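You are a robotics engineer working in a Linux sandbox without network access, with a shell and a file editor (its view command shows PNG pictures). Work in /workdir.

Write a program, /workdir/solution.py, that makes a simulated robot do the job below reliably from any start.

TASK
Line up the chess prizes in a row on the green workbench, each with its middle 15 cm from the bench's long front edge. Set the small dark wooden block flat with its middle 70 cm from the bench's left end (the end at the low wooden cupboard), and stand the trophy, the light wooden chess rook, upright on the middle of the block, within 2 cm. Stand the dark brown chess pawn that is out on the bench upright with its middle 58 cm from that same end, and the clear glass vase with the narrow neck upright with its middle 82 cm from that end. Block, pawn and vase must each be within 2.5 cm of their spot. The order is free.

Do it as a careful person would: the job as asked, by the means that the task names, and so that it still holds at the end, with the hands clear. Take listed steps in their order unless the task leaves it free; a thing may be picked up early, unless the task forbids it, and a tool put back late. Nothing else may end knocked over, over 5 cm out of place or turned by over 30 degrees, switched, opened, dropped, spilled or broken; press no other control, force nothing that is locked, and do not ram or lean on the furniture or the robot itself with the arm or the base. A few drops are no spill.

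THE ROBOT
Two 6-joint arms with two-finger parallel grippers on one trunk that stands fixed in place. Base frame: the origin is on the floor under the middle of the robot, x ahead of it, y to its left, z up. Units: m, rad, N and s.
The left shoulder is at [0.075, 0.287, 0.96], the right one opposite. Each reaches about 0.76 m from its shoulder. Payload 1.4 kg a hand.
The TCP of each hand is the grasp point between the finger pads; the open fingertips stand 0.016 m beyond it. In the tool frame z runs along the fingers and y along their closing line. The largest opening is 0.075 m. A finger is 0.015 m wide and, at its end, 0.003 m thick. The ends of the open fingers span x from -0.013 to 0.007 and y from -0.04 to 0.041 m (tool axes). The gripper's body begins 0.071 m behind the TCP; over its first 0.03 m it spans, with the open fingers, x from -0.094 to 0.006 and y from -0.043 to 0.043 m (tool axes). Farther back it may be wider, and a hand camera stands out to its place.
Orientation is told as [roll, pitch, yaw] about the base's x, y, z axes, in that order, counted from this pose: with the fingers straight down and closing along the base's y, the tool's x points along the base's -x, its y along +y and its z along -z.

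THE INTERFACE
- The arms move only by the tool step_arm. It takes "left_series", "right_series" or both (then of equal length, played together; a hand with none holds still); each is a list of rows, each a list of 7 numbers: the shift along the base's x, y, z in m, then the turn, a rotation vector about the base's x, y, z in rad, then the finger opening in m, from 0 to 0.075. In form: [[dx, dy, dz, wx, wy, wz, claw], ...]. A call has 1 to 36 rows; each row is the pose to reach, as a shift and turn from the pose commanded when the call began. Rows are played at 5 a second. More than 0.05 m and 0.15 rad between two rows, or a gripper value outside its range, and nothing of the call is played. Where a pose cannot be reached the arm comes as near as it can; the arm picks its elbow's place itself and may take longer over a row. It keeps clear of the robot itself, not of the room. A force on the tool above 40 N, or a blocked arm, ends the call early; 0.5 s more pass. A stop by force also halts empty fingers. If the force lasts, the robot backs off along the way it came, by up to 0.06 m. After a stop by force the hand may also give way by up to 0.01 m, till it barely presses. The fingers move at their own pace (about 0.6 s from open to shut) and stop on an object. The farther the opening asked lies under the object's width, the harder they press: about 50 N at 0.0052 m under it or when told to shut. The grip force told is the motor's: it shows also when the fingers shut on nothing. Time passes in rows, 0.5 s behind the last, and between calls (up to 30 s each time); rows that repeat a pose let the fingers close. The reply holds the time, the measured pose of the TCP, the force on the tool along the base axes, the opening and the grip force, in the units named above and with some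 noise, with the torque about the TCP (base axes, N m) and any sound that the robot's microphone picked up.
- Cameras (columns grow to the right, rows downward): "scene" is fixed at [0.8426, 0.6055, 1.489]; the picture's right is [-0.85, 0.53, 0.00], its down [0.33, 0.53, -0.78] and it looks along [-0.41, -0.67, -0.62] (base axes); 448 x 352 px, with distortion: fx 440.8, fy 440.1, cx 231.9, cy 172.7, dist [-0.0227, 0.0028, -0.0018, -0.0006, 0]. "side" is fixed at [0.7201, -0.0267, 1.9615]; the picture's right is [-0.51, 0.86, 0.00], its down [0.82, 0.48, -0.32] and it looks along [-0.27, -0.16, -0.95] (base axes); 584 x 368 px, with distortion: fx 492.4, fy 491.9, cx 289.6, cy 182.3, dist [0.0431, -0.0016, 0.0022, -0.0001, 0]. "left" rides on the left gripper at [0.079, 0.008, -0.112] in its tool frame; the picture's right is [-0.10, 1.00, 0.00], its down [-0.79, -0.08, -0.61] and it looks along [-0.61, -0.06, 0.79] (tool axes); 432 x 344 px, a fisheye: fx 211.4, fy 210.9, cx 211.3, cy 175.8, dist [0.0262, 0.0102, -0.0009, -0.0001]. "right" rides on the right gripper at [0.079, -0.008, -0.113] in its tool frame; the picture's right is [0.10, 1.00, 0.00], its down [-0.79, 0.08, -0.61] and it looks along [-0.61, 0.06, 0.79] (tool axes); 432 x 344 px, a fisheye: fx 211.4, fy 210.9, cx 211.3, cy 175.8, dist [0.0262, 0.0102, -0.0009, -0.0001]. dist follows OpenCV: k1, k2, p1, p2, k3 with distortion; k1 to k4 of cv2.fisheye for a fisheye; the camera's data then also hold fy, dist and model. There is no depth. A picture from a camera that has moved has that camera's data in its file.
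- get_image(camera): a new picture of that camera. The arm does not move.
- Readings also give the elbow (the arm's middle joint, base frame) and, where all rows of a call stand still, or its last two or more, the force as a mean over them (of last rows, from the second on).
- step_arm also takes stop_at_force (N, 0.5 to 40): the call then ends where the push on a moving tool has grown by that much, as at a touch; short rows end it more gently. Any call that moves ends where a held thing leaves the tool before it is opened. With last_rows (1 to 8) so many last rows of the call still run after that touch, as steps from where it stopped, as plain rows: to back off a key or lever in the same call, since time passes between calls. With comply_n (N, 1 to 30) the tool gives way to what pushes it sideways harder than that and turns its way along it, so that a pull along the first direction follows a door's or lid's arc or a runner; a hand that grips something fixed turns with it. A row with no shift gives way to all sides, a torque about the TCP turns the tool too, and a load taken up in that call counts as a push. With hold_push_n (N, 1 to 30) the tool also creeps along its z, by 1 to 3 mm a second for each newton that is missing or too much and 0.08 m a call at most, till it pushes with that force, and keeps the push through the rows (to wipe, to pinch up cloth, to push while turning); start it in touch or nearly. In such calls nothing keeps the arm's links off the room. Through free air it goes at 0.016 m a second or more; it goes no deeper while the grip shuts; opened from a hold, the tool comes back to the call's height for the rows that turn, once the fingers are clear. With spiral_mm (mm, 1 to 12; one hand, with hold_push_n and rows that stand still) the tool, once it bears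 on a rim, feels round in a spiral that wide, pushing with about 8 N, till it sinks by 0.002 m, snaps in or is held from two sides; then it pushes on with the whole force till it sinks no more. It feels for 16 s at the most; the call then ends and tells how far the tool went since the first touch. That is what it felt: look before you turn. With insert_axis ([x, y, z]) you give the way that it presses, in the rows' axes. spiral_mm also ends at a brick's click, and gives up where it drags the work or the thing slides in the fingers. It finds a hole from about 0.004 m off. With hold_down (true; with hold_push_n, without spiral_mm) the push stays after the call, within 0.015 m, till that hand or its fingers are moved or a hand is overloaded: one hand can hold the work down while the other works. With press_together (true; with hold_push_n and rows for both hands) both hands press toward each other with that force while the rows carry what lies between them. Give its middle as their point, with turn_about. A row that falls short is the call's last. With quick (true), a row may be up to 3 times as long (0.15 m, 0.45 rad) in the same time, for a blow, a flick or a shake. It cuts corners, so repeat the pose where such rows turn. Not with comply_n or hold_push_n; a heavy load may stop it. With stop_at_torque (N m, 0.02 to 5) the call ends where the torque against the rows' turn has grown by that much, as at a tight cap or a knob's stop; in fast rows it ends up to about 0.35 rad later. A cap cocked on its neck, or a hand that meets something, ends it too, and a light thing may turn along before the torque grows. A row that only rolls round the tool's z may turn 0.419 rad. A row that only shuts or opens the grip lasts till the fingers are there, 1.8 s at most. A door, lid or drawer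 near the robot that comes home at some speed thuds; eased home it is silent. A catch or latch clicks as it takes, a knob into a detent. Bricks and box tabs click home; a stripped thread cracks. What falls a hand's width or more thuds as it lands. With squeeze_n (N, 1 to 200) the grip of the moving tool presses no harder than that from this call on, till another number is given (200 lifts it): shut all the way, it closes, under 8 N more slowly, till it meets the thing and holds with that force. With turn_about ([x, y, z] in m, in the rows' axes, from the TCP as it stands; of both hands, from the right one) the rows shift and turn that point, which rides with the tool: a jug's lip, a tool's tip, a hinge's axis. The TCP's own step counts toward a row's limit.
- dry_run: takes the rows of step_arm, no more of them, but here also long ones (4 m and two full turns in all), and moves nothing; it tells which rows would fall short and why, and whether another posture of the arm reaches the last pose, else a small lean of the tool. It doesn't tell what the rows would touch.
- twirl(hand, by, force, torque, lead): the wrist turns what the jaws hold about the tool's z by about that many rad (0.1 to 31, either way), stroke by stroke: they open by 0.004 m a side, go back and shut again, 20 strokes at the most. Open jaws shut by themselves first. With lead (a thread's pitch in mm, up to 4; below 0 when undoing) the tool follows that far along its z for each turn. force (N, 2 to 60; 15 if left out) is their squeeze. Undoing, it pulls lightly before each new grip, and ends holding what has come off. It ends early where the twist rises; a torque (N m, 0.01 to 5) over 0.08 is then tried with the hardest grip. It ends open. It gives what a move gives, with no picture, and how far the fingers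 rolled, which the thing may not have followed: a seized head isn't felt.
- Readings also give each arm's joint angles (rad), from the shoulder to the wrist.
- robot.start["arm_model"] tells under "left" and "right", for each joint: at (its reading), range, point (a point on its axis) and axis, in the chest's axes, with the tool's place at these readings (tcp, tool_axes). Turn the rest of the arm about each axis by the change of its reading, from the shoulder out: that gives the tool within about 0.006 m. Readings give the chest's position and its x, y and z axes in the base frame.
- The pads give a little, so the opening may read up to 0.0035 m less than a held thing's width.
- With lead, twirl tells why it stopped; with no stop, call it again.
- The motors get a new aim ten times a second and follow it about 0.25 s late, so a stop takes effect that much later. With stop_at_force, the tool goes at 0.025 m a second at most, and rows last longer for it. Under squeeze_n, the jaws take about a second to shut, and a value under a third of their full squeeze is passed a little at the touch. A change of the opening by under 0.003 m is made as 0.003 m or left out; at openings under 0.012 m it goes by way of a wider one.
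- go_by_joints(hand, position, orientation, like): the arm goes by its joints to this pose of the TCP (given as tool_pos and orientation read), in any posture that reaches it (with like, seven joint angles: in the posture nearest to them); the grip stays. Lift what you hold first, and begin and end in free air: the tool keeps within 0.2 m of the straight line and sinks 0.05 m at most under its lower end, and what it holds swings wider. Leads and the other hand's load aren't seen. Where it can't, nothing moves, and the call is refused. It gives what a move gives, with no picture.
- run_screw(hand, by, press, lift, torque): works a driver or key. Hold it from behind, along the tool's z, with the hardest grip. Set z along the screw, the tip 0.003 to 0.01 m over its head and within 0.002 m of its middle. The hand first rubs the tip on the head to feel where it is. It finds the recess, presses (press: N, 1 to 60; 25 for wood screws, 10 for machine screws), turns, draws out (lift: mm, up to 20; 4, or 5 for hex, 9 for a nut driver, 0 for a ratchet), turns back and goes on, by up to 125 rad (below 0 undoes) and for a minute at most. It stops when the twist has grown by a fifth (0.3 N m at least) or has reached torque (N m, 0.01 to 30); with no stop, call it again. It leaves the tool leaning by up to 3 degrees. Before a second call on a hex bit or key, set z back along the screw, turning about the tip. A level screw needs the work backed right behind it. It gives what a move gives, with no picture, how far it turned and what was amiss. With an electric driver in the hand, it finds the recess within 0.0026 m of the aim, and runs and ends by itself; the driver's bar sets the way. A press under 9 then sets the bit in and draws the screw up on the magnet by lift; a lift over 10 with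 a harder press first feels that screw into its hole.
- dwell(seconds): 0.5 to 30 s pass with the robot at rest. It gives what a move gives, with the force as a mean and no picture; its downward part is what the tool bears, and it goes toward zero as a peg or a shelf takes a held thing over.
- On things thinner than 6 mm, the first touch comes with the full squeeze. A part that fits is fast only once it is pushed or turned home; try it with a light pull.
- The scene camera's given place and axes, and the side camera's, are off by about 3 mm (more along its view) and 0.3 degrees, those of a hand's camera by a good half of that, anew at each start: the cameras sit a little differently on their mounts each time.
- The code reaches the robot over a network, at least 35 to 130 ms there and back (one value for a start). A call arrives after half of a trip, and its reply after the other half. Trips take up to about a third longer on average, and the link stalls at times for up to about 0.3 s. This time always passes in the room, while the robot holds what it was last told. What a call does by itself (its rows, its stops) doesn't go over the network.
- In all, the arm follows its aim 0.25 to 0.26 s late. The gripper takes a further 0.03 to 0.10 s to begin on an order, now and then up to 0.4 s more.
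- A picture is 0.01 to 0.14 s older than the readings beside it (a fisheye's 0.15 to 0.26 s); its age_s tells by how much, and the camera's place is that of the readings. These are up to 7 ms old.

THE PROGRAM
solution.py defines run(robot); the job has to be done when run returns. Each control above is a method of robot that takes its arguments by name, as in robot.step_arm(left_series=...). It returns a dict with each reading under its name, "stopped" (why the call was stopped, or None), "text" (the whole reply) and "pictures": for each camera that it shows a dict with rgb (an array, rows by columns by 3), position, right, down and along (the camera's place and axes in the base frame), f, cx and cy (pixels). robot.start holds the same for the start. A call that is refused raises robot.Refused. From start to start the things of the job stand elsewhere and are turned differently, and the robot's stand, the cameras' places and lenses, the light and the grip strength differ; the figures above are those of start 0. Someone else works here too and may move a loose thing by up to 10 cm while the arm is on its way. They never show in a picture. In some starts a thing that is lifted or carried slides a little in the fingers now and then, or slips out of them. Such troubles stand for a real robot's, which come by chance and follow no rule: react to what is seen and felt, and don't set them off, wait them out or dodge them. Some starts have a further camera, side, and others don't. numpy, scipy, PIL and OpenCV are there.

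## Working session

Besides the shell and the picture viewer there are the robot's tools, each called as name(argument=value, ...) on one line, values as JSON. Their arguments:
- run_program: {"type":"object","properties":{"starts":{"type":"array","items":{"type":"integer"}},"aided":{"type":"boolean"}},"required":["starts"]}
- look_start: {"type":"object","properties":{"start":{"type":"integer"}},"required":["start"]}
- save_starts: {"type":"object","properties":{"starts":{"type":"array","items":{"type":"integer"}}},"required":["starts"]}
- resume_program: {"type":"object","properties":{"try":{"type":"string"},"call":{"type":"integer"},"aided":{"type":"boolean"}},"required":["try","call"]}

Start 0 reads:
time_s: 0.0
left_tool_pos: [0.2631, 0.0768, 1.0126]
left_orientation: [0.0, -0.009, -0.002]
left_contact_force: [-0.7, 0.4, -0.3]
left_moment: [0.04, -0.03, 0.03]
left_gripper_width: 0.075
left_grip_force: 0.1
left_joint angles: [0.738, 0.237, 0.0, 1.428, 1.47, 1.576, 0.737]
left_elbow: [0.121, 0.2449, 1.217]
right_tool_pos: [0.3068, -0.2477, 1.0122]
right_orientation: [0.005, -0.003, -0.002]
right_contact_force: [-1.2, -0.6, -0.1]
right_moment: [0.01, 0.02, 0.0]
right_gripper_width: 0.075
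right_grip_force: 0.0
right_joint angles: [0.175, 0.091, 0.0, 1.6, 1.445, 1.567, 0.178]
right_elbow: [0.103, -0.2922, 1.2231]
chest position: [0.0, -0.0001, 0.9601]
chest axes: [[1.0, -0.0002, 0.0], [0.0002, 1.0, 0.0], [0.0, 0.0, 1.0]]
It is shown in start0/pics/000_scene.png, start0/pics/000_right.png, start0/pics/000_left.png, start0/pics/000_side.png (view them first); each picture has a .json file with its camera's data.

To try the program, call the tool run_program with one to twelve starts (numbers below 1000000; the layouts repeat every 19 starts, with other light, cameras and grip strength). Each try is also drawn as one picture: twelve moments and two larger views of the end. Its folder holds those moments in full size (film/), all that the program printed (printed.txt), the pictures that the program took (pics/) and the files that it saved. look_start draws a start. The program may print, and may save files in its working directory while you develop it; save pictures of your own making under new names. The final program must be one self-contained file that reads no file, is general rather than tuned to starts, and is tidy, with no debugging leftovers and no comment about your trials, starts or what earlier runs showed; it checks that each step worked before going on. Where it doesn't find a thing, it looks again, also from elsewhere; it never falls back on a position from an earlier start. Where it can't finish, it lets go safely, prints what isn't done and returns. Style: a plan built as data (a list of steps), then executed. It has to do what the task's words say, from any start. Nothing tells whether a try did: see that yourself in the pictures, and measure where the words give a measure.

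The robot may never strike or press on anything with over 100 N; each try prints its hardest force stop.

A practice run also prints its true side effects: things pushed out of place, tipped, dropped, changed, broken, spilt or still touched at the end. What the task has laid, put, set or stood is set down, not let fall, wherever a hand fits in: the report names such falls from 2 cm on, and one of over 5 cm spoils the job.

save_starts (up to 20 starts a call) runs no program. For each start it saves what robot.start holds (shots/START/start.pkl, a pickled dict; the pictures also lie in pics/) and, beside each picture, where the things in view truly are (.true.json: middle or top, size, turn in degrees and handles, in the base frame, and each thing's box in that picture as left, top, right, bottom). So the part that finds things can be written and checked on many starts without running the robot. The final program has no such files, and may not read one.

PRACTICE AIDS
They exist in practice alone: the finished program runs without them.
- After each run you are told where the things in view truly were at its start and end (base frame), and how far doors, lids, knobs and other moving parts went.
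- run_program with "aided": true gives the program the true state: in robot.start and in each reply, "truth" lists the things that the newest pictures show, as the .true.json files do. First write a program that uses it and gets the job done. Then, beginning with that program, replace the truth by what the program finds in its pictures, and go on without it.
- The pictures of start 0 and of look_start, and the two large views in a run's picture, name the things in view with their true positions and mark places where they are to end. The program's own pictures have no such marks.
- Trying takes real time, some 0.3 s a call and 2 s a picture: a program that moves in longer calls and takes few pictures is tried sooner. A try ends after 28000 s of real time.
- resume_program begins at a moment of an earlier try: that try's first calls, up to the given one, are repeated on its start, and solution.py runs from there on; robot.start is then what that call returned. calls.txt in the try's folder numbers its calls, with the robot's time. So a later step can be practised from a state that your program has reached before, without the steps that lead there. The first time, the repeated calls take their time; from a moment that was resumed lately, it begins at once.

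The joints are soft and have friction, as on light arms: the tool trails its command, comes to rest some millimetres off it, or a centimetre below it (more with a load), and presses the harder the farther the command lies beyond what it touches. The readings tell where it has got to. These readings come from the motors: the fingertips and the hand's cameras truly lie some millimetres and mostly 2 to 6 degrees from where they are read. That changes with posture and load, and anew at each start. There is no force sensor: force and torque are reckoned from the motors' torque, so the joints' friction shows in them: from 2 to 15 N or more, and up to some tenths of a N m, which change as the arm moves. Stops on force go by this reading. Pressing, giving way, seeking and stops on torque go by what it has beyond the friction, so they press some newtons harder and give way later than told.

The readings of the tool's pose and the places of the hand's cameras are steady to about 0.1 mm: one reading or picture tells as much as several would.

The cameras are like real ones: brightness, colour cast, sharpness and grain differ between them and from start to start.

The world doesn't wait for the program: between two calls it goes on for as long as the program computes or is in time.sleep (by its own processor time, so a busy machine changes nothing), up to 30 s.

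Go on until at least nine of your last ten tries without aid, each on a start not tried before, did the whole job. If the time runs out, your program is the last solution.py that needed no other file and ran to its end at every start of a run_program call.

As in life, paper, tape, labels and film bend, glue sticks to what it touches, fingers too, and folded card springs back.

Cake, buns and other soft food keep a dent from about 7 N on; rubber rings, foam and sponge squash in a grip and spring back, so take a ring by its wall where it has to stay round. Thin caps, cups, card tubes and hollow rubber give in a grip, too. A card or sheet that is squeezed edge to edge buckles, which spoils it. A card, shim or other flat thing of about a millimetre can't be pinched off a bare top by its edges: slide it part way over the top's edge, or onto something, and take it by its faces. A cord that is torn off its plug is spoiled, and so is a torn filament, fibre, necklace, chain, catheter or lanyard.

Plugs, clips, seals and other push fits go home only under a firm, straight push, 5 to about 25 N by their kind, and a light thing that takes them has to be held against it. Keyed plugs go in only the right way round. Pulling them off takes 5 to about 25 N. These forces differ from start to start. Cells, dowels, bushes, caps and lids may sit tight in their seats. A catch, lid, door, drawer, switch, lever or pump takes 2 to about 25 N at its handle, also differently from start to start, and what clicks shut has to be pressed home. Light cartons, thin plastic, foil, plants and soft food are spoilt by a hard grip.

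```bash
cd /workdir; ls -laR . | head -60; cat start0/pics/*.json; nproc; free -g; python3 -c "import cv2, scipy, numpy, sys; print(cv2.__version__, scipy.__version__, numpy.__version__, sys.version)"; pip list 2>/dev/null
```

```text
.:
total 16
drwxr-xr-x  4 agent agent 4096 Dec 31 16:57 .
drwxr-xr-x 22 root  root  4096 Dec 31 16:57 ..
drwxr-xr-x  2 agent agent 4096 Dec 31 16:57 pics
drwxr-xr-x  3 agent agent 4096 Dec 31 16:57 start0

./pics:
total 8
drwxr-xr-x 2 agent agent 4096 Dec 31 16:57 .
drwxr-xr-x 4 agent agent 4096 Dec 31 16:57 ..

./start0:
total 12
drwxr-xr-x 3 agent agent 4096 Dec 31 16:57 .
drwxr-xr-x 4 agent agent 4096 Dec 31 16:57 ..
drwxr-xr-x 2 agent agent 4096 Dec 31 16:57 pics

./start0/pics:
total 1008
drwxr-xr-x 2 agent agent   4096 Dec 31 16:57 .
drwxr-xr-x 3 agent agent   4096 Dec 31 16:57 ..
-rw-r--r-- 1 agent agent    273 Jan  1  1970 000_left.json
-rw-r--r-- 1 agent agent 190663 Jan  1  1970 000_left.png
-rw-r--r-- 1 agent agent    274 Jan  1  1970 000_right.json
-rw-r--r-- 1 agent agent 248838 Jan  1  1970 000_right.png
-rw-r--r-- 1 agent agent    277 Jan  1  1970 000_scene.json
-rw-r--r-- 1 agent agent 210611 Jan  1  1970 000_scene.png
-rw-r--r-- 1 agent agent    276 Jan  1  1970 000_side.json
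-rw-r--r-- 1 agent agent 350046 Jan  1  1970 000_side.png
{"position": [0.1833, 0.084, 1.1243], "right": [0.1003, 0.995, -0.0013], "down": [0.782, -0.0781, 0.6184], "along": [0.6152, -0.063, -0.7859], "f": 211.4, "cx": 211.3, "cy": 175.8, "fy": 210.9, "dist": [0.0262, 0.0102, -0.0009, -0.0001], "model": "fisheye", "age_s": 0.247}{"position": [0.2276, -0.2554, 1.1239], "right": [-0.0947, 0.9956, 0.0029], "down": [0.7859, 0.073, 0.6142], "along": [0.6112, 0.0604, -0.7892], "f": 211.4, "cx": 211.3, "cy": 175.8, "fy": 210.9, "dist": [0.0262, 0.0102, -0.0009, -0.0001], "model": "fisheye", "age_s": 0.21}{"position": [0.8426, 0.6055, 1.489], "right": [-0.8503, 0.5263, 0.0], "down": [0.3273, 0.5288, -0.7831], "along": [-0.4122, -0.6659, -0.6219], "f": 440.8, "cx": 231.9, "cy": 172.7, "fy": 440.1, "dist": [-0.0227, 0.0028, -0.0018, -0.0006, 0], "model": "radial", "age_s": 0.065}{"position": [0.7201, -0.0267, 1.9615], "right": [-0.5063, 0.8624, 0.0], "down": [0.8177, 0.48, -0.3179], "along": [-0.2741, -0.1609, -0.9481], "f": 492.4, "cx": 289.6, "cy": 182.3, "fy": 491.9, "dist": [0.0431, -0.0016, 0.0022, -0.0001, 0], "model": "radial", "age_s": 0.067}2
               total        used        free      shared  buff/cache   available
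Mem:               3           0           3           0           0           3
Swap:              0           0           0
4.12.0 1.16.1 2.3.5 3.13.15 (main, Aug  5 2026, 12:25:43) [GCC 15.3.0]
```

View /workdir/start0/pics/000_scene.png

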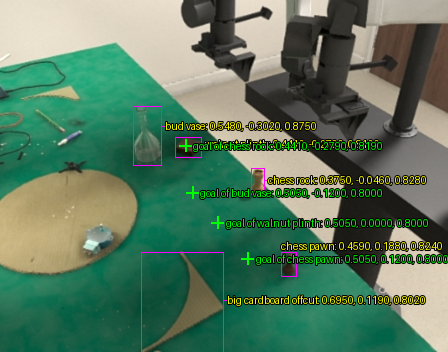

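View /workdir/start0/pics/000_side.png

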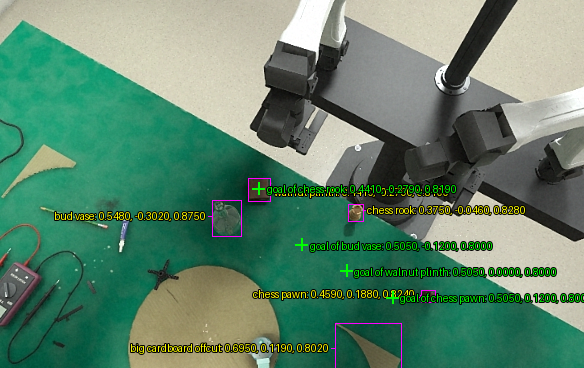

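View /workdir/start0/pics/000_left.png

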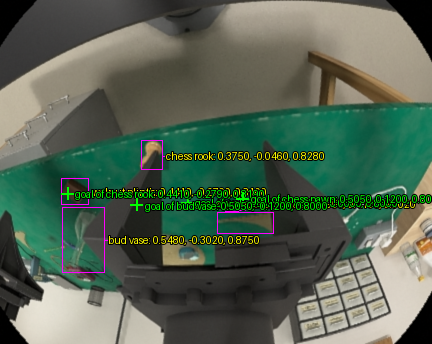

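View /workdir/start0/pics/000_right.png

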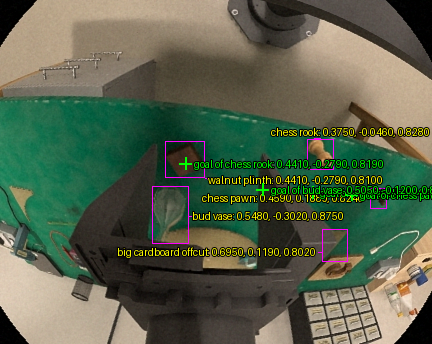

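save_starts(starts=[0,1,2,3,4,5,6,7,8,9,10,11,12,13,14,15,16,17,18])

```text
shots/0: start.pkl, pics/000_scene.true.json, pics/000_right.true.json, pics/000_left.true.json, pics/000_side.true.json
shots/1: start.pkl, pics/000_scene.true.json, pics/000_right.true.json, pics/000_left.true.json, pics/000_side.true.json
shots/2: start.pkl, pics/000_scene.true.json, pics/000_right.true.json, pics/000_left.true.json, pics/000_side.true.json
shots/3: start.pkl, pics/000_scene.true.json, pics/000_right.true.json, pics/000_left.true.json, pics/000_side.true.json
shots/4: start.pkl, pics/000_scene.true.json, pics/000_right.true.json, pics/000_left.true.json, pics/000_side.true.json
shots/5: start.pkl, pics/000_scene.true.json, pics/000_right.true.json, pics/000_left.true.json, pics/000_side.true.json
shots/6: start.pkl, pics/000_scene.true.json, pics/000_right.true.json, pics/000_left.true.json, pics/000_side.true.json
shots/7: start.pkl, pics/000_scene.true.json, pics/000_right.true.json, pics/000_left.true.json, pics/000_side.true.json
shots/8: start.pkl, pics/000_scene.true.json, pics/000_right.true.json, pics/000_left.true.json, pics/000_side.true.json
shots/9: start.pkl, pics/000_scene.true.json, pics/000_right.true.json, pics/000_left.true.json, pics/000_side.true.json
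shots/10: start.pkl, pics/000_scene.true.json, pics/000_right.true.json, pics/000_left.true.json, pics/000_side.true.json
shots/11: start.pkl, pics/000_scene.true.json, pics/000_right.true.json, pics/000_left.true.json, pics/000_side.true.json
shots/12: start.pkl, pics/000_scene.true.json, pics/000_right.true.json, pics/000_left.true.json, pics/000_side.true.json
shots/13: start.pkl, pics/000_scene.true.json, pics/000_right.true.json, pics/000_left.true.json, pics/000_side.true.json
shots/14: start.pkl, pics/000_scene.true.json, pics/000_right.true.json, pics/000_left.true.json, pics/000_side.true.json
shots/15: start.pkl, pics/000_scene.true.json, pics/000_right.true.json, pics/000_left.true.json, pics/000_side.true.json
shots/16: start.pkl, pics/000_scene.true.json, pics/000_right.true.json, pics/000_left.true.json, pics/000_side.true.json
shots/17: start.pkl, pics/000_scene.true.json, pics/000_right.true.json, pics/000_left.true.json, pics/000_side.true.json
shots/18: start.pkl, pics/000_scene.true.json, pics/000_right.true.json, pics/000_left.true.json, pics/000_side.true.json
```

```bash
cd /workdir; ls -R shots/0; python3 -c "
import pickle, json
s=pickle.load(open('shots/0/start.pkl','rb'))
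for k,v in s.items():
    if k=='pictures':
        for c,p in v.items(): print(c,{a:(b if a!='rgb' else (b.shape,b.dtype)) for a,b in p.items()})
    else: print(k,v)
"; for c in scene side left right; do echo $c; cat shots/0/pics/000_$c.true.json; echo; done
```

```text
shots/0:
pics
start.pkl

shots/0/pics:
000_left.json
000_left.png
000_left.true.json
000_right.json
000_right.png
000_right.true.json
000_scene.json
000_scene.png
000_scene.true.json
000_side.json
000_side.png
000_side.true.json
stopped None
text time_s: 0.0
left_tool_pos: [0.2631, 0.0768, 1.0126]
left_orientation: [0.0, -0.009, -0.002]
left_contact_force: [-0.7, 0.4, -0.3]
left_moment: [0.04, -0.03, 0.03]
left_gripper_width: 0.075
left_grip_force: 0.1
left_joint angles: [0.738, 0.237, 0.0, 1.428, 1.47, 1.576, 0.737]
left_elbow: [0.121, 0.2449, 1.217]
right_tool_pos: [0.3068, -0.2477, 1.0122]
right_orientation: [0.005, -0.003, -0.002]
right_contact_force: [-1.2, -0.6, -0.1]
right_moment: [0.01, 0.02, 0.0]
right_gripper_width: 0.075
right_grip_force: 0.0
right_joint angles: [0.175, 0.091, 0.0, 1.6, 1.445, 1.567, 0.178]
right_elbow: [0.103, -0.2922, 1.2231]
chest position: [0.0, -0.0001, 0.9601]
chest axes: [[1.0, -0.0002, 0.0], [0.0002, 1.0, 0.0], [0.0, 0.0, 1.0]]
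time_s 0.0
left_tool_pos [0.2631, 0.0768, 1.0126]
left_orientation [0.0, -0.009, -0.002]
left_contact_force [-0.7, 0.4, -0.3]
left_moment [0.04, -0.03, 0.03]
left_gripper_width 0.075
left_grip_force 0.1
left_joint angles [0.738, 0.237, 0.0, 1.428, 1.47, 1.576, 0.737]
left_elbow [0.121, 0.2449, 1.217]
right_tool_pos [0.3068, -0.2477, 1.0122]
right_orientation [0.005, -0.003, -0.002]
right_contact_force [-1.2, -0.6, -0.1]
right_moment [0.01, 0.02, 0.0]
right_gripper_width 0.075
right_grip_force 0.0
right_joint angles [0.175, 0.091, 0.0, 1.6, 1.445, 1.567, 0.178]
right_elbow [0.103, -0.2922, 1.2231]
chest position [0.0, -0.0001, 0.9601]
chest axes [[1.0, -0.0002, 0.0], [0.0002, 1.0, 0.0], [0.0, 0.0, 1.0]]
scene {'position': array([0.8426, 0.6055, 1.489 ]), 'right': array([-0.8503,  0.5263,  0.    ]), 'down': array([ 0.3273,  0.5288, -0.7831]), 'along': array([-0.4122, -0.6659, -0.6219]), 'f': 440.8, 'cx': 231.9, 'cy': 172.7, 'fy': 440.1, 'dist': array([-0.0227,  0.0028, -0.0018, -0.0006,  0.    ]), 'model': 'radial', 'age_s': 0.065, 'rgb': ((352, 448, 3), dtype('uint8'))}
right {'position': array([ 0.2276, -0.2554,  1.1239]), 'right': array([-0.0947,  0.9956,  0.0029]), 'down': array([0.7859, 0.073 , 0.6142]), 'along': array([ 0.6112,  0.0604, -0.7892]), 'f': 211.4, 'cx': 211.3, 'cy': 175.8, 'fy': 210.9, 'dist': array([ 0.0262,  0.0102, -0.0009, -0.0001]), 'model': 'fisheye', 'age_s': 0.21, 'rgb': ((344, 432, 3), dtype('uint8'))}
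left {'position': array([0.1833, 0.084 , 1.1243]), 'right': array([ 0.1003,  0.995 , -0.0013]), 'down': array([ 0.782 , -0.0781,  0.6184]), 'along': array([ 0.6152, -0.063 , -0.7859]), 'f': 211.4, 'cx': 211.3, 'cy': 175.8, 'fy': 210.9, 'dist': array([ 0.0262,  0.0102, -0.0009, -0.0001]), 'model': 'fisheye', 'age_s': 0.247, 'rgb': ((344, 432, 3), dtype('uint8'))}
side {'position': array([ 0.7201, -0.0267,  1.9615]), 'right': array([-0.5063,  0.8624,  0.    ]), 'down': array([ 0.8177,  0.48  , -0.3179]), 'along': array([-0.2741, -0.1609, -0.9481]), 'f': 492.4, 'cx': 289.6, 'cy': 182.3, 'fy': 491.9, 'dist': array([ 0.0431, -0.0016,  0.0022, -0.0001,  0.    ]), 'model': 'radial', 'age_s': 0.067, 'rgb': ((368, 584, 3), dtype('uint8'))}
arm_model {'left': {'at': [0.73775, 0.23684, 0.0, 1.42855, 1.46974, 1.57621, 0.73566], 'range': [[-2.58309, 3.01942], [-1.53589, 2.05949], [0.0, 0.0], [0.03491, 3.05433], [-1.53589, 1.53589], [0.03491, 3.10669], [-2.05949, 2.05949]], 'point': [[0.06, 0.3, -0.0409], [0.0748, 0.2865, 0.0], [0.0748, 0.2865, 0.0], [0.1206, 0.2449, 0.2566], [0.3053, 0.077, 0.2932], [0.3349, 0.0501, 0.2195], [0.3059, 0.0767, 0.1839]], 'axis': [[0.0, 0.0, -1.0], [0.6727, 0.7399, 0.0], [0.0, 0.0, 0.0], [0.6727, 0.7399, 0.0], [0.6727, 0.7399, 0.0], [0.7399, -0.6727, 0.0065], [-0.0084, 0.0004, 1.0]], 'slides': [False, False, False, False, False, False, False], 'tcp': [0.263, 0.0767, 0.0526], 'tool_axes': [[-1.0, 0.0021, -0.0084], [0.0021, 1.0, -0.0004], [0.0084, -0.0004, -1.0]]}, 'right': {'at': [0.17506, 0.09163, 0.0, 1.60117, 1.44531, 1.56678, 0.17733], 'range': [[-2.58309, 3.01942], [-1.53589, 2.05949], [0.0, 0.0], [0.03491, 3.05433], [-1.53589, 1.53589], [0.03491, 3.10669], [-2.05949, 2.05949]], 'point': [[0.06, -0.3, -0.0409], [0.0797, -0.2965, 0.0], [0.0797, -0.2965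, 0.0], [0.1035, -0.2923, 0.2629], [0.3501, -0.2486, 0.2926], [0.3893, -0.2417, 0.2188], [0.3505, -0.2485, 0.1833]], 'axis': [[0.0, 0.0, 1.0], [-0.1742, 0.9847, 0.0], [0.0, 0.0, 0.0], [-0.1742, 0.9847, 0.0], [-0.1742, 0.9847, 0.0], [-0.9847, -0.1742, -0.0036], [0.0028, 0.0047, -1.0]], 'slides': [False, False, False, False, False, False, False], 'tcp': [0.3069, -0.2478, 0.0522], 'tool_axes': [[-1.0, 0.0021, -0.0028], [0.0021, 1.0, 0.0047], [0.0028, 0.0047, -1.0]]}}
scene
{"time_s": 0.0, "things": [{"name": "walnut plinth", "centre": [0.441, -0.279, 0.81], "size": [0.05, 0.05, 0.02], "yaw": 34.0, "tilt": 0, "foot_top_z": [0.8, 0.82], "box": [175, 137, 201, 157]}, {"name": "workbench front strip", "top": [0.475, -0.2, 0.8], "size": [1.1, 0.23], "yaw": -90.0}, {"name": "chess rook", "centre": [0.375, -0.046, 0.828], "size": [0.031, 0.031, 0.056], "yaw": 9.0, "tilt": 0, "foot_top_z": [0.8, 0.856], "box": [251, 168, 264, 194]}, {"name": "walnut plinth top", "top": [0.441, -0.279, 0.819], "size": [0.046, 0.046], "yaw": 22.0}, {"name": "chess pawn", "centre": [0.459, 0.188, 0.824], "size": [0.027, 0.027, 0.048], "yaw": -120.0, "tilt": 0, "foot_top_z": [0.8, 0.848], "box": [281, 252, 296, 276]}, {"name": "bud vase", "centre": [0.548, -0.302, 0.875], "size": [0.069, 0.069, 0.15], "yaw": 177.0, "tilt": 0, "foot_top_z": [0.8, 0.95], "box": [133, 106, 161, 165]}, {"name": "big cardboard offcut", "centre": [0.695, 0.119, 0.802], "size": [0.16, 0.16, 0.004], "yaw": -88.0, "tilt": 0, "foot_top_z": [0.8, 0.804], "box": [141, 252, 223, 354]}]}
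side
{"time_s": 0.0, "things": [{"name": "walnut plinth", "centre": [0.441, -0.279, 0.81], "size": [0.05, 0.05, 0.02], "yaw": 34.0, "tilt": 0, "foot_top_z": [0.8, 0.82], "box": [248, 178, 270, 201]}, {"name": "workbench front strip", "top": [0.475, -0.2, 0.8], "size": [1.1, 0.23], "yaw": -90.0}, {"name": "chess rook", "centre": [0.375, -0.046, 0.828], "size": [0.031, 0.031, 0.056], "yaw": 9.0, "tilt": 0, "foot_top_z": [0.8, 0.856], "box": [348, 204, 363, 221]}, {"name": "walnut plinth top", "top": [0.441, -0.279, 0.819], "size": [0.046, 0.046], "yaw": 22.0}, {"name": "chess pawn", "centre": [0.459, 0.188, 0.824], "size": [0.027, 0.027, 0.048], "yaw": -120.0, "tilt": 0, "foot_top_z": [0.8, 0.848], "box": [421, 290, 435, 302]}, {"name": "bud vase", "centre": [0.548, -0.302, 0.875], "size": [0.069, 0.069, 0.15], "yaw": 177.0, "tilt": 0, "foot_top_z": [0.8, 0.95], "box": [212, 200, 241, 236]}, {"name": "big cardboard offcut", "centre": [0.695, 0.119, 0.802], "size": [0.16, 0.16, 0.004], "yaw": -88.0, "tilt": 0, "foot_top_z": [0.8, 0.804], "box": [335, 323, 401, 371]}]}
left
{"time_s": 0.0, "things": [{"name": "walnut plinth", "centre": [0.441, -0.279, 0.81], "size": [0.05, 0.05, 0.02], "yaw": 34.0, "tilt": 0, "foot_top_z": [0.8, 0.82], "box": [61, 178, 88, 204]}, {"name": "workbench front strip", "top": [0.475, -0.2, 0.8], "size": [1.1, 0.23], "yaw": -90.0}, {"name": "chess rook", "centre": [0.375, -0.046, 0.828], "size": [0.031, 0.031, 0.056], "yaw": 9.0, "tilt": 0, "foot_top_z": [0.8, 0.856], "box": [141, 140, 162, 169]}, {"name": "walnut plinth top", "top": [0.441, -0.279, 0.819], "size": [0.046, 0.046], "yaw": 22.0}, {"name": "chess pawn", "centre": [0.459, 0.188, 0.824], "size": [0.027, 0.027, 0.048], "yaw": -120.0, "tilt": 0, "foot_top_z": [0.8, 0.848]}, {"name": "bud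 vase", "centre": [0.548, -0.302, 0.875], "size": [0.069, 0.069, 0.15], "yaw": 177.0, "tilt": 0, "foot_top_z": [0.8, 0.95], "box": [62, 207, 104, 272]}, {"name": "big cardboard offcut", "centre": [0.695, 0.119, 0.802], "size": [0.16, 0.16, 0.004], "yaw": -88.0, "tilt": 0, "foot_top_z": [0.8, 0.804], "box": [217, 212, 273, 233]}]}
right
{"time_s": 0.0, "things": [{"name": "walnut plinth", "centre": [0.441, -0.279, 0.81], "size": [0.05, 0.05, 0.02], "yaw": 34.0, "tilt": 0, "foot_top_z": [0.8, 0.82], "box": [165, 141, 204, 177]}, {"name": "workbench front strip", "top": [0.475, -0.2, 0.8], "size": [1.1, 0.23], "yaw": -90.0}, {"name": "chess rook", "centre": [0.375, -0.046, 0.828], "size": [0.031, 0.031, 0.056], "yaw": 9.0, "tilt": 0, "foot_top_z": [0.8, 0.856], "box": [307, 139, 333, 169]}, {"name": "walnut plinth top", "top": [0.441, -0.279, 0.819], "size": [0.046, 0.046], "yaw": 22.0}, {"name": "chess pawn", "centre": [0.459, 0.188, 0.824], "size": [0.027, 0.027, 0.048], "yaw": -120.0, "tilt": 0, "foot_top_z": [0.8, 0.848], "box": [370, 188, 386, 208]}, {"name": "bud vase", "centre": [0.548, -0.302, 0.875], "size": [0.069, 0.069, 0.15], "yaw": 177.0, "tilt": 0, "foot_top_z": [0.8, 0.95], "box": [152, 186, 188, 243]}, {"name": "big cardboard offcut", "centre": [0.695, 0.119, 0.802], "size": [0.16, 0.16, 0.004], "yaw": -88.0, "tilt": 0, "foot_top_z": [0.8, 0.804], "box": [322, 229, 347, 261]}]}
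```

```bash
cd /workdir; cat > summ.py <<'E'
import pickle, json, glob, os, sys
import numpy as np
for i in sorted(int(x) for x in os.listdir('shots')):
    s=pickle.load(open(f'shots/{i}/start.pkl','rb'))
    th={}
    for f in glob.glob(f'shots/{i}/pics/*.true.json'):
        for t in json.load(open(f))['things']: th[t['name']]=t
    print('==',i, list(s['pictures']), 'L',s['left_tool_pos'],'R',s['right_tool_pos'], 'chest', s['chest position'])
    for c in ('scene','side'):
        if c in s['pictures']:
            p=s['pictures'][c]; print('   ',c,p['position'],p['along'],p['f'],p['rgb'].shape)
    for n,t in sorted(th.items()):
        print('   ',n,t.get('centre',t.get('top')),t['size'],t['yaw'],t.get('tilt'))
E
python3 summ.py
```

```text
== 0 ['scene', 'right', 'left', 'side'] L [0.2631, 0.0768, 1.0126] R [0.3068, -0.2477, 1.0122] chest [0.0, -0.0001, 0.9601]
    scene [0.8426 0.6055 1.489 ] [-0.4122 -0.6659 -0.6219] 440.8 (352, 448, 3)
    side [ 0.7201 -0.0267  1.9615] [-0.2741 -0.1609 -0.9481] 492.4 (368, 584, 3)
    big cardboard offcut [0.695, 0.119, 0.802] [0.16, 0.16, 0.004] -88.0 0
    bud vase [0.548, -0.302, 0.875] [0.069, 0.069, 0.15] 177.0 0
    chess pawn [0.459, 0.188, 0.824] [0.027, 0.027, 0.048] -120.0 0
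    chess rook [0.375, -0.046, 0.828] [0.031, 0.031, 0.056] 9.0 0
    walnut plinth [0.441, -0.279, 0.81] [0.05, 0.05, 0.02] 34.0 0
    walnut plinth top [0.441, -0.279, 0.819] [0.046, 0.046] 22.0 None
    workbench front strip [0.475, -0.2, 0.8] [1.1, 0.23] -90.0 None
== 1 ['scene', 'right', 'left', 'side'] L [0.2663, 0.0544, 1.0135] R [0.2347, -0.4929, 1.0102] chest [-0.0, -0.0001, 0.9601]
    scene [ 0.7979 -0.6594  1.8071] [-0.2713  0.4025 -0.8743] 302.7 (352, 448, 3)
    side [ 0.2212 -0.2103  1.9998] [ 0.1982  0.0459 -0.9791] 491.5 (368, 584, 3)
    bud vase [0.563, -0.297, 0.875] [0.069, 0.069, 0.15] 61.0 0
    chess pawn [0.431, 0.179, 0.824] [0.027, 0.027, 0.048] -106.0 0
    chess rook [0.39, -0.037, 0.828] [0.031, 0.031, 0.056] -155.0 0
    walnut plinth [0.474, -0.184, 0.81] [0.05, 0.05, 0.02] 129.0 0
    walnut plinth top [0.474, -0.184, 0.819] [0.046, 0.046] 117.0 None
    workbench front strip [0.475, -0.15, 0.8] [1.1, 0.23] -90.0 None
== 2 ['scene', 'right', 'left', 'side'] L [0.2631, 0.0753, 1.0128] R [0.3064, -0.1292, 1.0126] chest [-0.0, -0.0001, 0.96]
    scene [ 0.6763 -0.9768  1.5407] [-0.266   0.6643 -0.6985] 318.8 (352, 448, 3)
    side [ 0.6561 -0.2852  1.972 ] [-0.2228  0.0977 -0.97  ] 465.3 (368, 584, 3)
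    big cardboard offcut [0.645, 0.169, 0.802] [0.16, 0.16, 0.004] -88.0 0
    bud vase [0.509, -0.225, 0.875] [0.069, 0.069, 0.15] 129.0 0
    chess pawn [0.468, 0.259, 0.824] [0.027, 0.027, 0.048] -60.0 0
    chess rook [0.385, -0.008, 0.828] [0.031, 0.031, 0.056] 10.0 0
    walnut plinth [0.376, -0.201, 0.81] [0.05, 0.05, 0.02] 9.0 0
    walnut plinth top [0.376, -0.201, 0.819] [0.046, 0.046] -3.0 None
    workbench front strip [0.425, -0.15, 0.8] [1.1, 0.23] -90.0 None
== 3 ['scene', 'right', 'left', 'side'] L [0.2699, 0.045, 1.0129] R [0.3042, -0.2505, 1.0122] chest [-0.0001, 0.0001, 0.9601]
    scene [1.0124 0.3987 1.5876] [-0.5552 -0.4927 -0.6701] 400.8 (352, 448, 3)
    side [ 0.5776 -0.1471  2.0099] [-0.1563 -0.0659 -0.9855] 492.4 (368, 584, 3)
    bud vase [0.565, -0.243, 0.875] [0.069, 0.069, 0.15] -120.0 0
    chess pawn [0.439, 0.152, 0.824] [0.027, 0.027, 0.048] 81.0 0
    chess rook [0.383, -0.041, 0.828] [0.031, 0.031, 0.056] -71.0 0
    walnut plinth [0.428, -0.248, 0.81] [0.05, 0.05, 0.02] 129.0 0
    walnut plinth top [0.428, -0.248, 0.819] [0.046, 0.046] 117.0 None
    workbench front strip [0.475, -0.2, 0.8] [1.1, 0.23] -90.0 None
== 4 ['scene', 'right', 'left', 'side'] L [0.256, 0.0974, 1.0042] R [0.2564, -0.0916, 1.0048] chest [-0.0, -0.0001, 0.9601]
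    scene [0.809  0.3913 1.8054] [-0.3082 -0.3657 -0.8782] 405.9 (352, 448, 3)
    side [ 0.4807 -0.2527  2.0242] [-0.02    0.0956 -0.9952] 280.1 (368, 584, 3)
    bud vase [0.497, -0.319, 0.875] [0.069, 0.069, 0.15] 123.0 0
    chess pawn [0.55, 0.298, 0.824] [0.027, 0.027, 0.048] 134.0 0
    chess rook [0.443, -0.05, 0.828] [0.031, 0.031, 0.056] 33.0 0
    walnut plinth [0.519, -0.052, 0.81] [0.05, 0.05, 0.02] 19.0 0
    walnut plinth top [0.519, -0.052, 0.819] [0.046, 0.046] 7.0 None
    workbench front strip [0.525, -0.15, 0.8] [1.1, 0.23] -90.0 None
== 5 ['scene', 'right', 'left', 'side'] L [0.2898, 0.1635, 1.0127] R [0.2633, -0.4594, 1.0089] chest [0.0001, -0.0001, 0.9602]
    scene [0.896  0.3243 1.8022] [-0.4337 -0.3177 -0.8432] 331.6 (352, 448, 3)
    side [0.0394 0.2721 2.2636] [ 0.2786 -0.211  -0.9369] 492.4 (368, 584, 3)
    bud vase [0.524, -0.137, 0.875] [0.069, 0.069, 0.15] -39.0 0
    chess pawn [0.508, 0.383, 0.824] [0.027, 0.027, 0.048] -68.0 0
    chess rook [0.481, -0.032, 0.828] [0.031, 0.031, 0.056] -164.0 0
    walnut plinth [0.469, -0.23, 0.81] [0.05, 0.05, 0.02] -13.0 0
    walnut plinth top [0.469, -0.23, 0.819] [0.046, 0.046] -25.0 None
    workbench front strip [0.525, -0.15, 0.8] [1.1, 0.23] -90.0 None
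== 6 ['scene', 'right', 'left', 'side'] L [0.2666, 0.0538, 1.0136] R [0.2279, -0.4936, 1.0137] chest [0.0, -0.0, 0.96]
    scene [0.9078 0.6992 1.9691] [-0.3212 -0.5283 -0.7859] 471.3 (352, 448, 3)
    side [ 0.5406 -0.3441  1.9992] [-0.0567  0.1733 -0.9832] 276.6 (368, 584, 3)
    bud vase [0.545, -0.271, 0.875] [0.069, 0.069, 0.15] -67.0 0
    chess pawn [0.438, 0.206, 0.824] [0.027, 0.027, 0.048] 60.0 0
    chess rook [0.364, 0.042, 0.828] [0.031, 0.031, 0.056] -75.0 0
    walnut plinth [0.449, -0.26, 0.81] [0.05, 0.05, 0.02] 147.0 0
    walnut plinth top [0.449, -0.26, 0.819] [0.046, 0.046] 135.0 None
    workbench front strip [0.475, -0.15, 0.8] [1.1, 0.23] -90.0 None
== 7 ['scene', 'right', 'left', 'side'] L [0.2659, 0.0559, 1.0131] R [0.2389, -0.4884, 1.0102] chest [-0.0001, -0.0, 0.9599]
    scene [ 1.02   -0.8185  1.6418] [-0.4565  0.4636 -0.7594] 331.8 (352, 448, 3)
    side [ 0.3221 -0.433   2.0011] [ 0.2317  0.2017 -0.9516] 492.4 (368, 584, 3)
    bud vase [0.662, -0.295, 0.875] [0.069, 0.069, 0.15] -83.0 0
    chess pawn [0.466, 0.294, 0.824] [0.027, 0.027, 0.048] 65.0 0
    chess rook [0.599, -0.095, 0.828] [0.031, 0.031, 0.056] -127.0 0
    walnut plinth [0.537, -0.264, 0.81] [0.05, 0.05, 0.02] 164.0 0
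    walnut plinth top [0.537, -0.264, 0.819] [0.046, 0.046] 152.0 None
    workbench front strip [0.575, -0.2, 0.8] [1.1, 0.23] -90.0 None
== 8 ['scene', 'right', 'left', 'side'] L [0.2534, 0.1014, 1.0126] R [0.2477, -0.481, 1.0102] chest [-0.0002, -0.0, 0.9599]
    scene [ 1.0516 -0.5089  1.7512] [-0.5538  0.2182 -0.8035] 427.2 (352, 448, 3)
    side [0.4552 0.1819 1.9471] [-0.0326 -0.2624 -0.9644] 333.8 (368, 584, 3)
    bud vase [0.551, -0.311, 0.875] [0.069, 0.069, 0.15] -22.0 0
    chess pawn [0.378, 0.274, 0.824] [0.027, 0.027, 0.048] -25.0 0
    chess rook [0.417, 0.031, 0.828] [0.031, 0.031, 0.056] -38.0 0
    walnut plinth [0.496, -0.172, 0.81] [0.05, 0.05, 0.02] -53.0 0
    walnut plinth top [0.496, -0.172, 0.819] [0.046, 0.046] -65.0 None
    workbench front strip [0.475, -0.2, 0.8] [1.1, 0.23] -90.0 None
== 9 ['scene', 'right', 'left', 'side'] L [0.2639, 0.0735, 1.0125] R [0.314, -0.2372, 1.0123] chest [-0.0, -0.0001, 0.96]
    scene [1.0371 0.5804 1.9184] [-0.4463 -0.4956 -0.7451] 471.3 (352, 448, 3)
    side [ 0.7772 -0.2798  1.9333] [-0.367   0.0501 -0.9289] 492.4 (368, 584, 3)
    big cardboard offcut [0.645, 0.119, 0.802] [0.16, 0.16, 0.004] -88.0 0
    black cross connector [0.678, -0.362, 0.81] [0.077, 0.077, 0.014] -74.0 175
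    bud vase [0.484, -0.394, 0.875] [0.069, 0.069, 0.15] 108.0 0
    chess pawn [0.394, 0.265, 0.824] [0.027, 0.027, 0.048] 164.0 0
    chess rook [0.458, -0.117, 0.828] [0.031, 0.031, 0.056] -104.0 0
    walnut plinth [0.42, -0.248, 0.81] [0.05, 0.05, 0.02] 128.0 0
    walnut plinth top [0.42, -0.248, 0.819] [0.046, 0.046] 116.0 None
    workbench front strip [0.425, -0.2, 0.8] [1.1, 0.23] -90.0 None
== 10 ['scene', 'right', 'left', 'side'] L [0.2614, 0.0826, 1.0126] R [0.2522, -0.476, 1.0107] chest [0.0001, 0.0001, 0.9598]
    scene [ 0.9307 -0.6275  1.7762] [-0.4106  0.3905 -0.824 ] 293.5 (352, 448, 3)
    side [ 0.1932 -0.0906  2.0166] [ 1.820e-01 -3.000e-04 -9.833e-01] 428.8 (368, 584, 3)
    big cardboard offcut [0.695, 0.119, 0.802] [0.16, 0.16, 0.004] -88.0 0
    bud vase [0.571, -0.148, 0.875] [0.069, 0.069, 0.15] -129.0 0
    chess pawn [0.496, 0.324, 0.824] [0.027, 0.027, 0.048] 177.0 0
    chess rook [0.413, -0.024, 0.828] [0.031, 0.031, 0.056] -77.0 0
    walnut plinth [0.385, -0.249, 0.81] [0.05, 0.05, 0.02] 41.0 0
    walnut plinth top [0.385, -0.249, 0.819] [0.046, 0.046] 29.0 None
    workbench front strip [0.475, -0.2, 0.8] [1.1, 0.23] -90.0 None
== 11 ['scene', 'right', 'left', 'side'] L [0.259, 0.0835, 1.0126] R [0.3221, -0.226, 1.0125] chest [0.0, -0.0001, 0.96]
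    scene [0.8642 0.4898 1.5676] [-0.3973 -0.5765 -0.714 ] 471.3 (352, 448, 3)
    side [0.5012 0.0337 1.9787] [-0.0549 -0.1791 -0.9823] 341.1 (368, 584, 3)
    big cardboard offcut [0.695, 0.069, 0.802] [0.16, 0.16, 0.004] -88.0 0
    bud vase [0.486, -0.347, 0.875] [0.069, 0.069, 0.15] 171.0 0
    chess pawn [0.468, 0.278, 0.824] [0.027, 0.027, 0.048] 144.0 0
    chess rook [0.413, -0.087, 0.828] [0.031, 0.031, 0.056] -8.0 0
    walnut plinth [0.498, -0.201, 0.81] [0.05, 0.05, 0.02] 66.0 0
    walnut plinth top [0.498, -0.201, 0.819] [0.046, 0.046] 54.0 None
    workbench front strip [0.475, -0.25, 0.8] [1.1, 0.23] -90.0 None
== 12 ['scene', 'right', 'left', 'side'] L [0.2684, 0.0425, 1.0141] R [0.3242, -0.2249, 1.0125] chest [0.0001, 0.0, 0.9599]
    scene [ 0.6554 -0.7859  1.862 ] [-0.2029  0.427  -0.8812] 263.5 (352, 448, 3)
    side [ 0.8381 -0.3901  2.3234] [-0.2989  0.1374 -0.9443] 464.2 (368, 584, 3)
    big cardboard offcut [0.695, 0.069, 0.802] [0.16, 0.16, 0.004] -88.0 0
    bud vase [0.518, -0.235, 0.875] [0.069, 0.069, 0.15] 81.0 0
    chess pawn [0.422, 0.28, 0.824] [0.027, 0.027, 0.048] -41.0 0
    chess rook [0.402, -0.169, 0.828] [0.031, 0.031, 0.056] 89.0 0
    walnut plinth [0.373, -0.313, 0.81] [0.05, 0.05, 0.02] 84.0 0
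    walnut plinth top [0.373, -0.313, 0.819] [0.046, 0.046] 72.0 None
    workbench front strip [0.475, -0.25, 0.8] [1.1, 0.23] -90.0 None
== 13 ['scene', 'right', 'left', 'side'] L [0.2907, 0.1612, 1.0128] R [0.306, -0.1305, 1.0123] chest [0.0001, 0.0001, 0.9601]
    scene [0.872  0.5064 1.5946] [-0.4796 -0.515  -0.7105] 362.0 (352, 448, 3)
    side [ 0.7161 -0.2747  1.9782] [-0.1822  0.1143 -0.9766] 401.6 (368, 584, 3)
    big cardboard offcut [0.695, 0.119, 0.802] [0.16, 0.16, 0.004] -88.0 0
    bud vase [0.572, -0.143, 0.875] [0.069, 0.069, 0.15] 24.0 0
    chess pawn [0.484, 0.325, 0.824] [0.027, 0.027, 0.048] -32.0 0
    chess rook [0.429, 0.042, 0.828] [0.031, 0.031, 0.056] 143.0 0
    walnut plinth [0.378, -0.17, 0.81] [0.05, 0.05, 0.02] -79.0 0
    walnut plinth top [0.378, -0.17, 0.819] [0.046, 0.046] -91.0 None
    workbench front strip [0.475, -0.2, 0.8] [1.1, 0.23] -90.0 None
== 14 ['scene', 'right', 'left', 'side'] L [0.269, 0.0527, 1.0132] R [0.2217, -0.4982, 1.0116] chest [-0.0, -0.0001, 0.96]
    scene [ 0.8007 -0.7946  1.7452] [-0.2707  0.456  -0.8478] 319.8 (352, 448, 3)
    side [ 0.5512 -0.238   2.0154] [-0.0953  0.031  -0.995 ] 492.4 (368, 584, 3)
    big cardboard offcut [0.695, 0.119, 0.802] [0.16, 0.16, 0.004] -88.0 0
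    bud vase [0.434, -0.35, 0.875] [0.069, 0.069, 0.15] 117.0 0
    chess pawn [0.43, 0.154, 0.824] [0.027, 0.027, 0.048] 47.0 0
    chess rook [0.414, -0.09, 0.828] [0.031, 0.031, 0.056] 91.0 0
    walnut plinth [0.442, -0.241, 0.81] [0.05, 0.05, 0.02] 64.0 0
    walnut plinth top [0.442, -0.241, 0.819] [0.046, 0.046] 52.0 None
    workbench front strip [0.475, -0.2, 0.8] [1.1, 0.23] -90.0 None
== 15 ['scene', 'right', 'left', 'side'] L [0.2726, 0.0246, 1.0122] R [0.3269, -0.3069, 1.0125] chest [-0.0001, 0.0001, 0.9598]
    scene [0.9221 0.1856 1.735 ] [-0.5061 -0.363  -0.7824] 387.5 (352, 448, 3)
    side [ 0.4443 -0.092   2.0167] [-0.0188 -0.1145 -0.9932] 328.8 (368, 584, 3)
    big cardboard offcut [0.645, 0.069, 0.802] [0.16, 0.16, 0.004] -88.0 0
    black cross connector [0.678, -0.412, 0.81] [0.077, 0.077, 0.014] -74.0 175
    bud vase [0.502, -0.393, 0.875] [0.069, 0.069, 0.15] -105.0 0
    chess pawn [0.359, 0.066, 0.824] [0.027, 0.027, 0.048] 86.0 0
    chess rook [0.382, -0.182, 0.828] [0.031, 0.031, 0.056] 170.0 0
    walnut plinth [0.328, -0.259, 0.81] [0.05, 0.05, 0.02] -46.0 0
    walnut plinth top [0.328, -0.259, 0.819] [0.046, 0.046] -58.0 None
    workbench front strip [0.425, -0.25, 0.8] [1.1, 0.23] -90.0 None
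== 16 ['scene', 'right', 'left', 'side'] L [0.262, 0.0806, 1.0123] R [0.2388, -0.4887, 1.0105] chest [-0.0, 0.0001, 0.96]
    scene [0.813  0.5874 1.5432] [-0.3628 -0.6239 -0.6922] 411.5 (352, 448, 3)
    side [ 0.2523 -0.4577  1.9742] [ 0.2027  0.2288 -0.9521] 451.7 (368, 584, 3)
    bud vase [0.579, -0.255, 0.875] [0.069, 0.069, 0.15] 177.0 0
    chess pawn [0.506, 0.334, 0.824] [0.027, 0.027, 0.048] -98.0 0
    chess rook [0.498, -0.123, 0.828] [0.031, 0.031, 0.056] 77.0 0
    walnut plinth [0.471, -0.256, 0.81] [0.05, 0.05, 0.02] 77.0 0
    walnut plinth top [0.471, -0.256, 0.819] [0.046, 0.046] 65.0 None
    workbench front strip [0.475, -0.2, 0.8] [1.1, 0.23] -90.0 None
== 17 ['scene', 'right', 'left', 'side'] L [0.2614, 0.0818, 1.0129] R [0.2401, -0.4875, 1.0143] chest [-0.0, 0.0001, 0.9602]
    scene [ 0.6976 -0.9887  1.6059] [-0.2003  0.6336 -0.7473] 312.1 (352, 448, 3)
    side [0.3049 0.0427 1.9875] [ 0.1401 -0.1543 -0.9781] 365.5 (368, 584, 3)
    big cardboard offcut [0.695, 0.119, 0.802] [0.16, 0.16, 0.004] -88.0 0
    bud vase [0.435, -0.331, 0.875] [0.069, 0.069, 0.15] -84.0 0
    chess pawn [0.367, 0.213, 0.824] [0.027, 0.027, 0.048] 91.0 0
    chess rook [0.439, -0.017, 0.828] [0.031, 0.031, 0.056] -166.0 0
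    walnut plinth [0.546, -0.178, 0.81] [0.05, 0.05, 0.02] -133.0 0
    walnut plinth top [0.546, -0.178, 0.819] [0.046, 0.046] -145.0 None
    workbench front strip [0.475, -0.2, 0.8] [1.1, 0.23] -90.0 None
== 18 ['scene', 'right', 'left', 'side'] L [0.2608, 0.0775, 1.0134] R [0.2825, -0.1743, 1.0117] chest [0.0, -0.0, 0.96]
    scene [0.9547 0.2162 1.7608] [-0.4487 -0.323  -0.8333] 390.4 (352, 448, 3)
    side [ 0.7573 -0.266   2.3299] [-0.2294  0.06   -0.9715] 492.4 (368, 584, 3)
    big cardboard offcut [0.695, 0.119, 0.802] [0.16, 0.16, 0.004] -88.0 0
    bud vase [0.538, -0.337, 0.875] [0.069, 0.069, 0.15] 29.0 0
    chess pawn [0.522, 0.318, 0.824] [0.027, 0.027, 0.048] 107.0 0
    chess rook [0.39, 0.069, 0.828] [0.031, 0.031, 0.056] -36.0 0
    walnut plinth [0.417, -0.123, 0.81] [0.05, 0.05, 0.02] -33.0 0
    walnut plinth top [0.417, -0.123, 0.819] [0.046, 0.046] -45.0 None
    workbench front strip [0.475, -0.2, 0.8] [1.1, 0.23] -90.0 None
```

```bash
cd /workdir; mkdir -p v; cat > mont.py <<'E'
import pickle, sys, cv2, numpy as np
def mont(ims, cols, path):
    h=max(i.shape[0] for i in ims); w=max(i.shape[1] for i in ims)
    rows=(len(ims)+cols-1)//cols
    M=np.zeros((rows*h,cols*w,3),np.uint8)
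    for k,i in enumerate(ims):
        M[(k//cols)*h:(k//cols)*h+i.shape[0],(k%cols)*w:(k%cols)*w+i.shape[1]]=i
    cv2.imwrite(path,M[:,:,::-1])
if __name__=='__main__':
    cam=sys.argv[1]; ids=list(map(int,sys.argv[3:]))
    ims=[]
    for i in ids:
        s=pickle.load(open(f'shots/{i}/start.pkl','rb'))
        if cam in s['pictures']:
            im=s['pictures'][cam]['rgb'].copy()
            cv2.putText(im,str(i),(5,20),0,0.7,(255,255,0),2); ims.append(im)
    mont(ims,4 if cam!='side' else 3,sys.argv[2])
E
python3 mont.py scene v/scene_a.png 0 1 2 3 4 5 6 7 8 9 10 11;python3 mont.py scene v/scene_b.png 12 13 14 15 16 17 18
```

```text
(no output)
```

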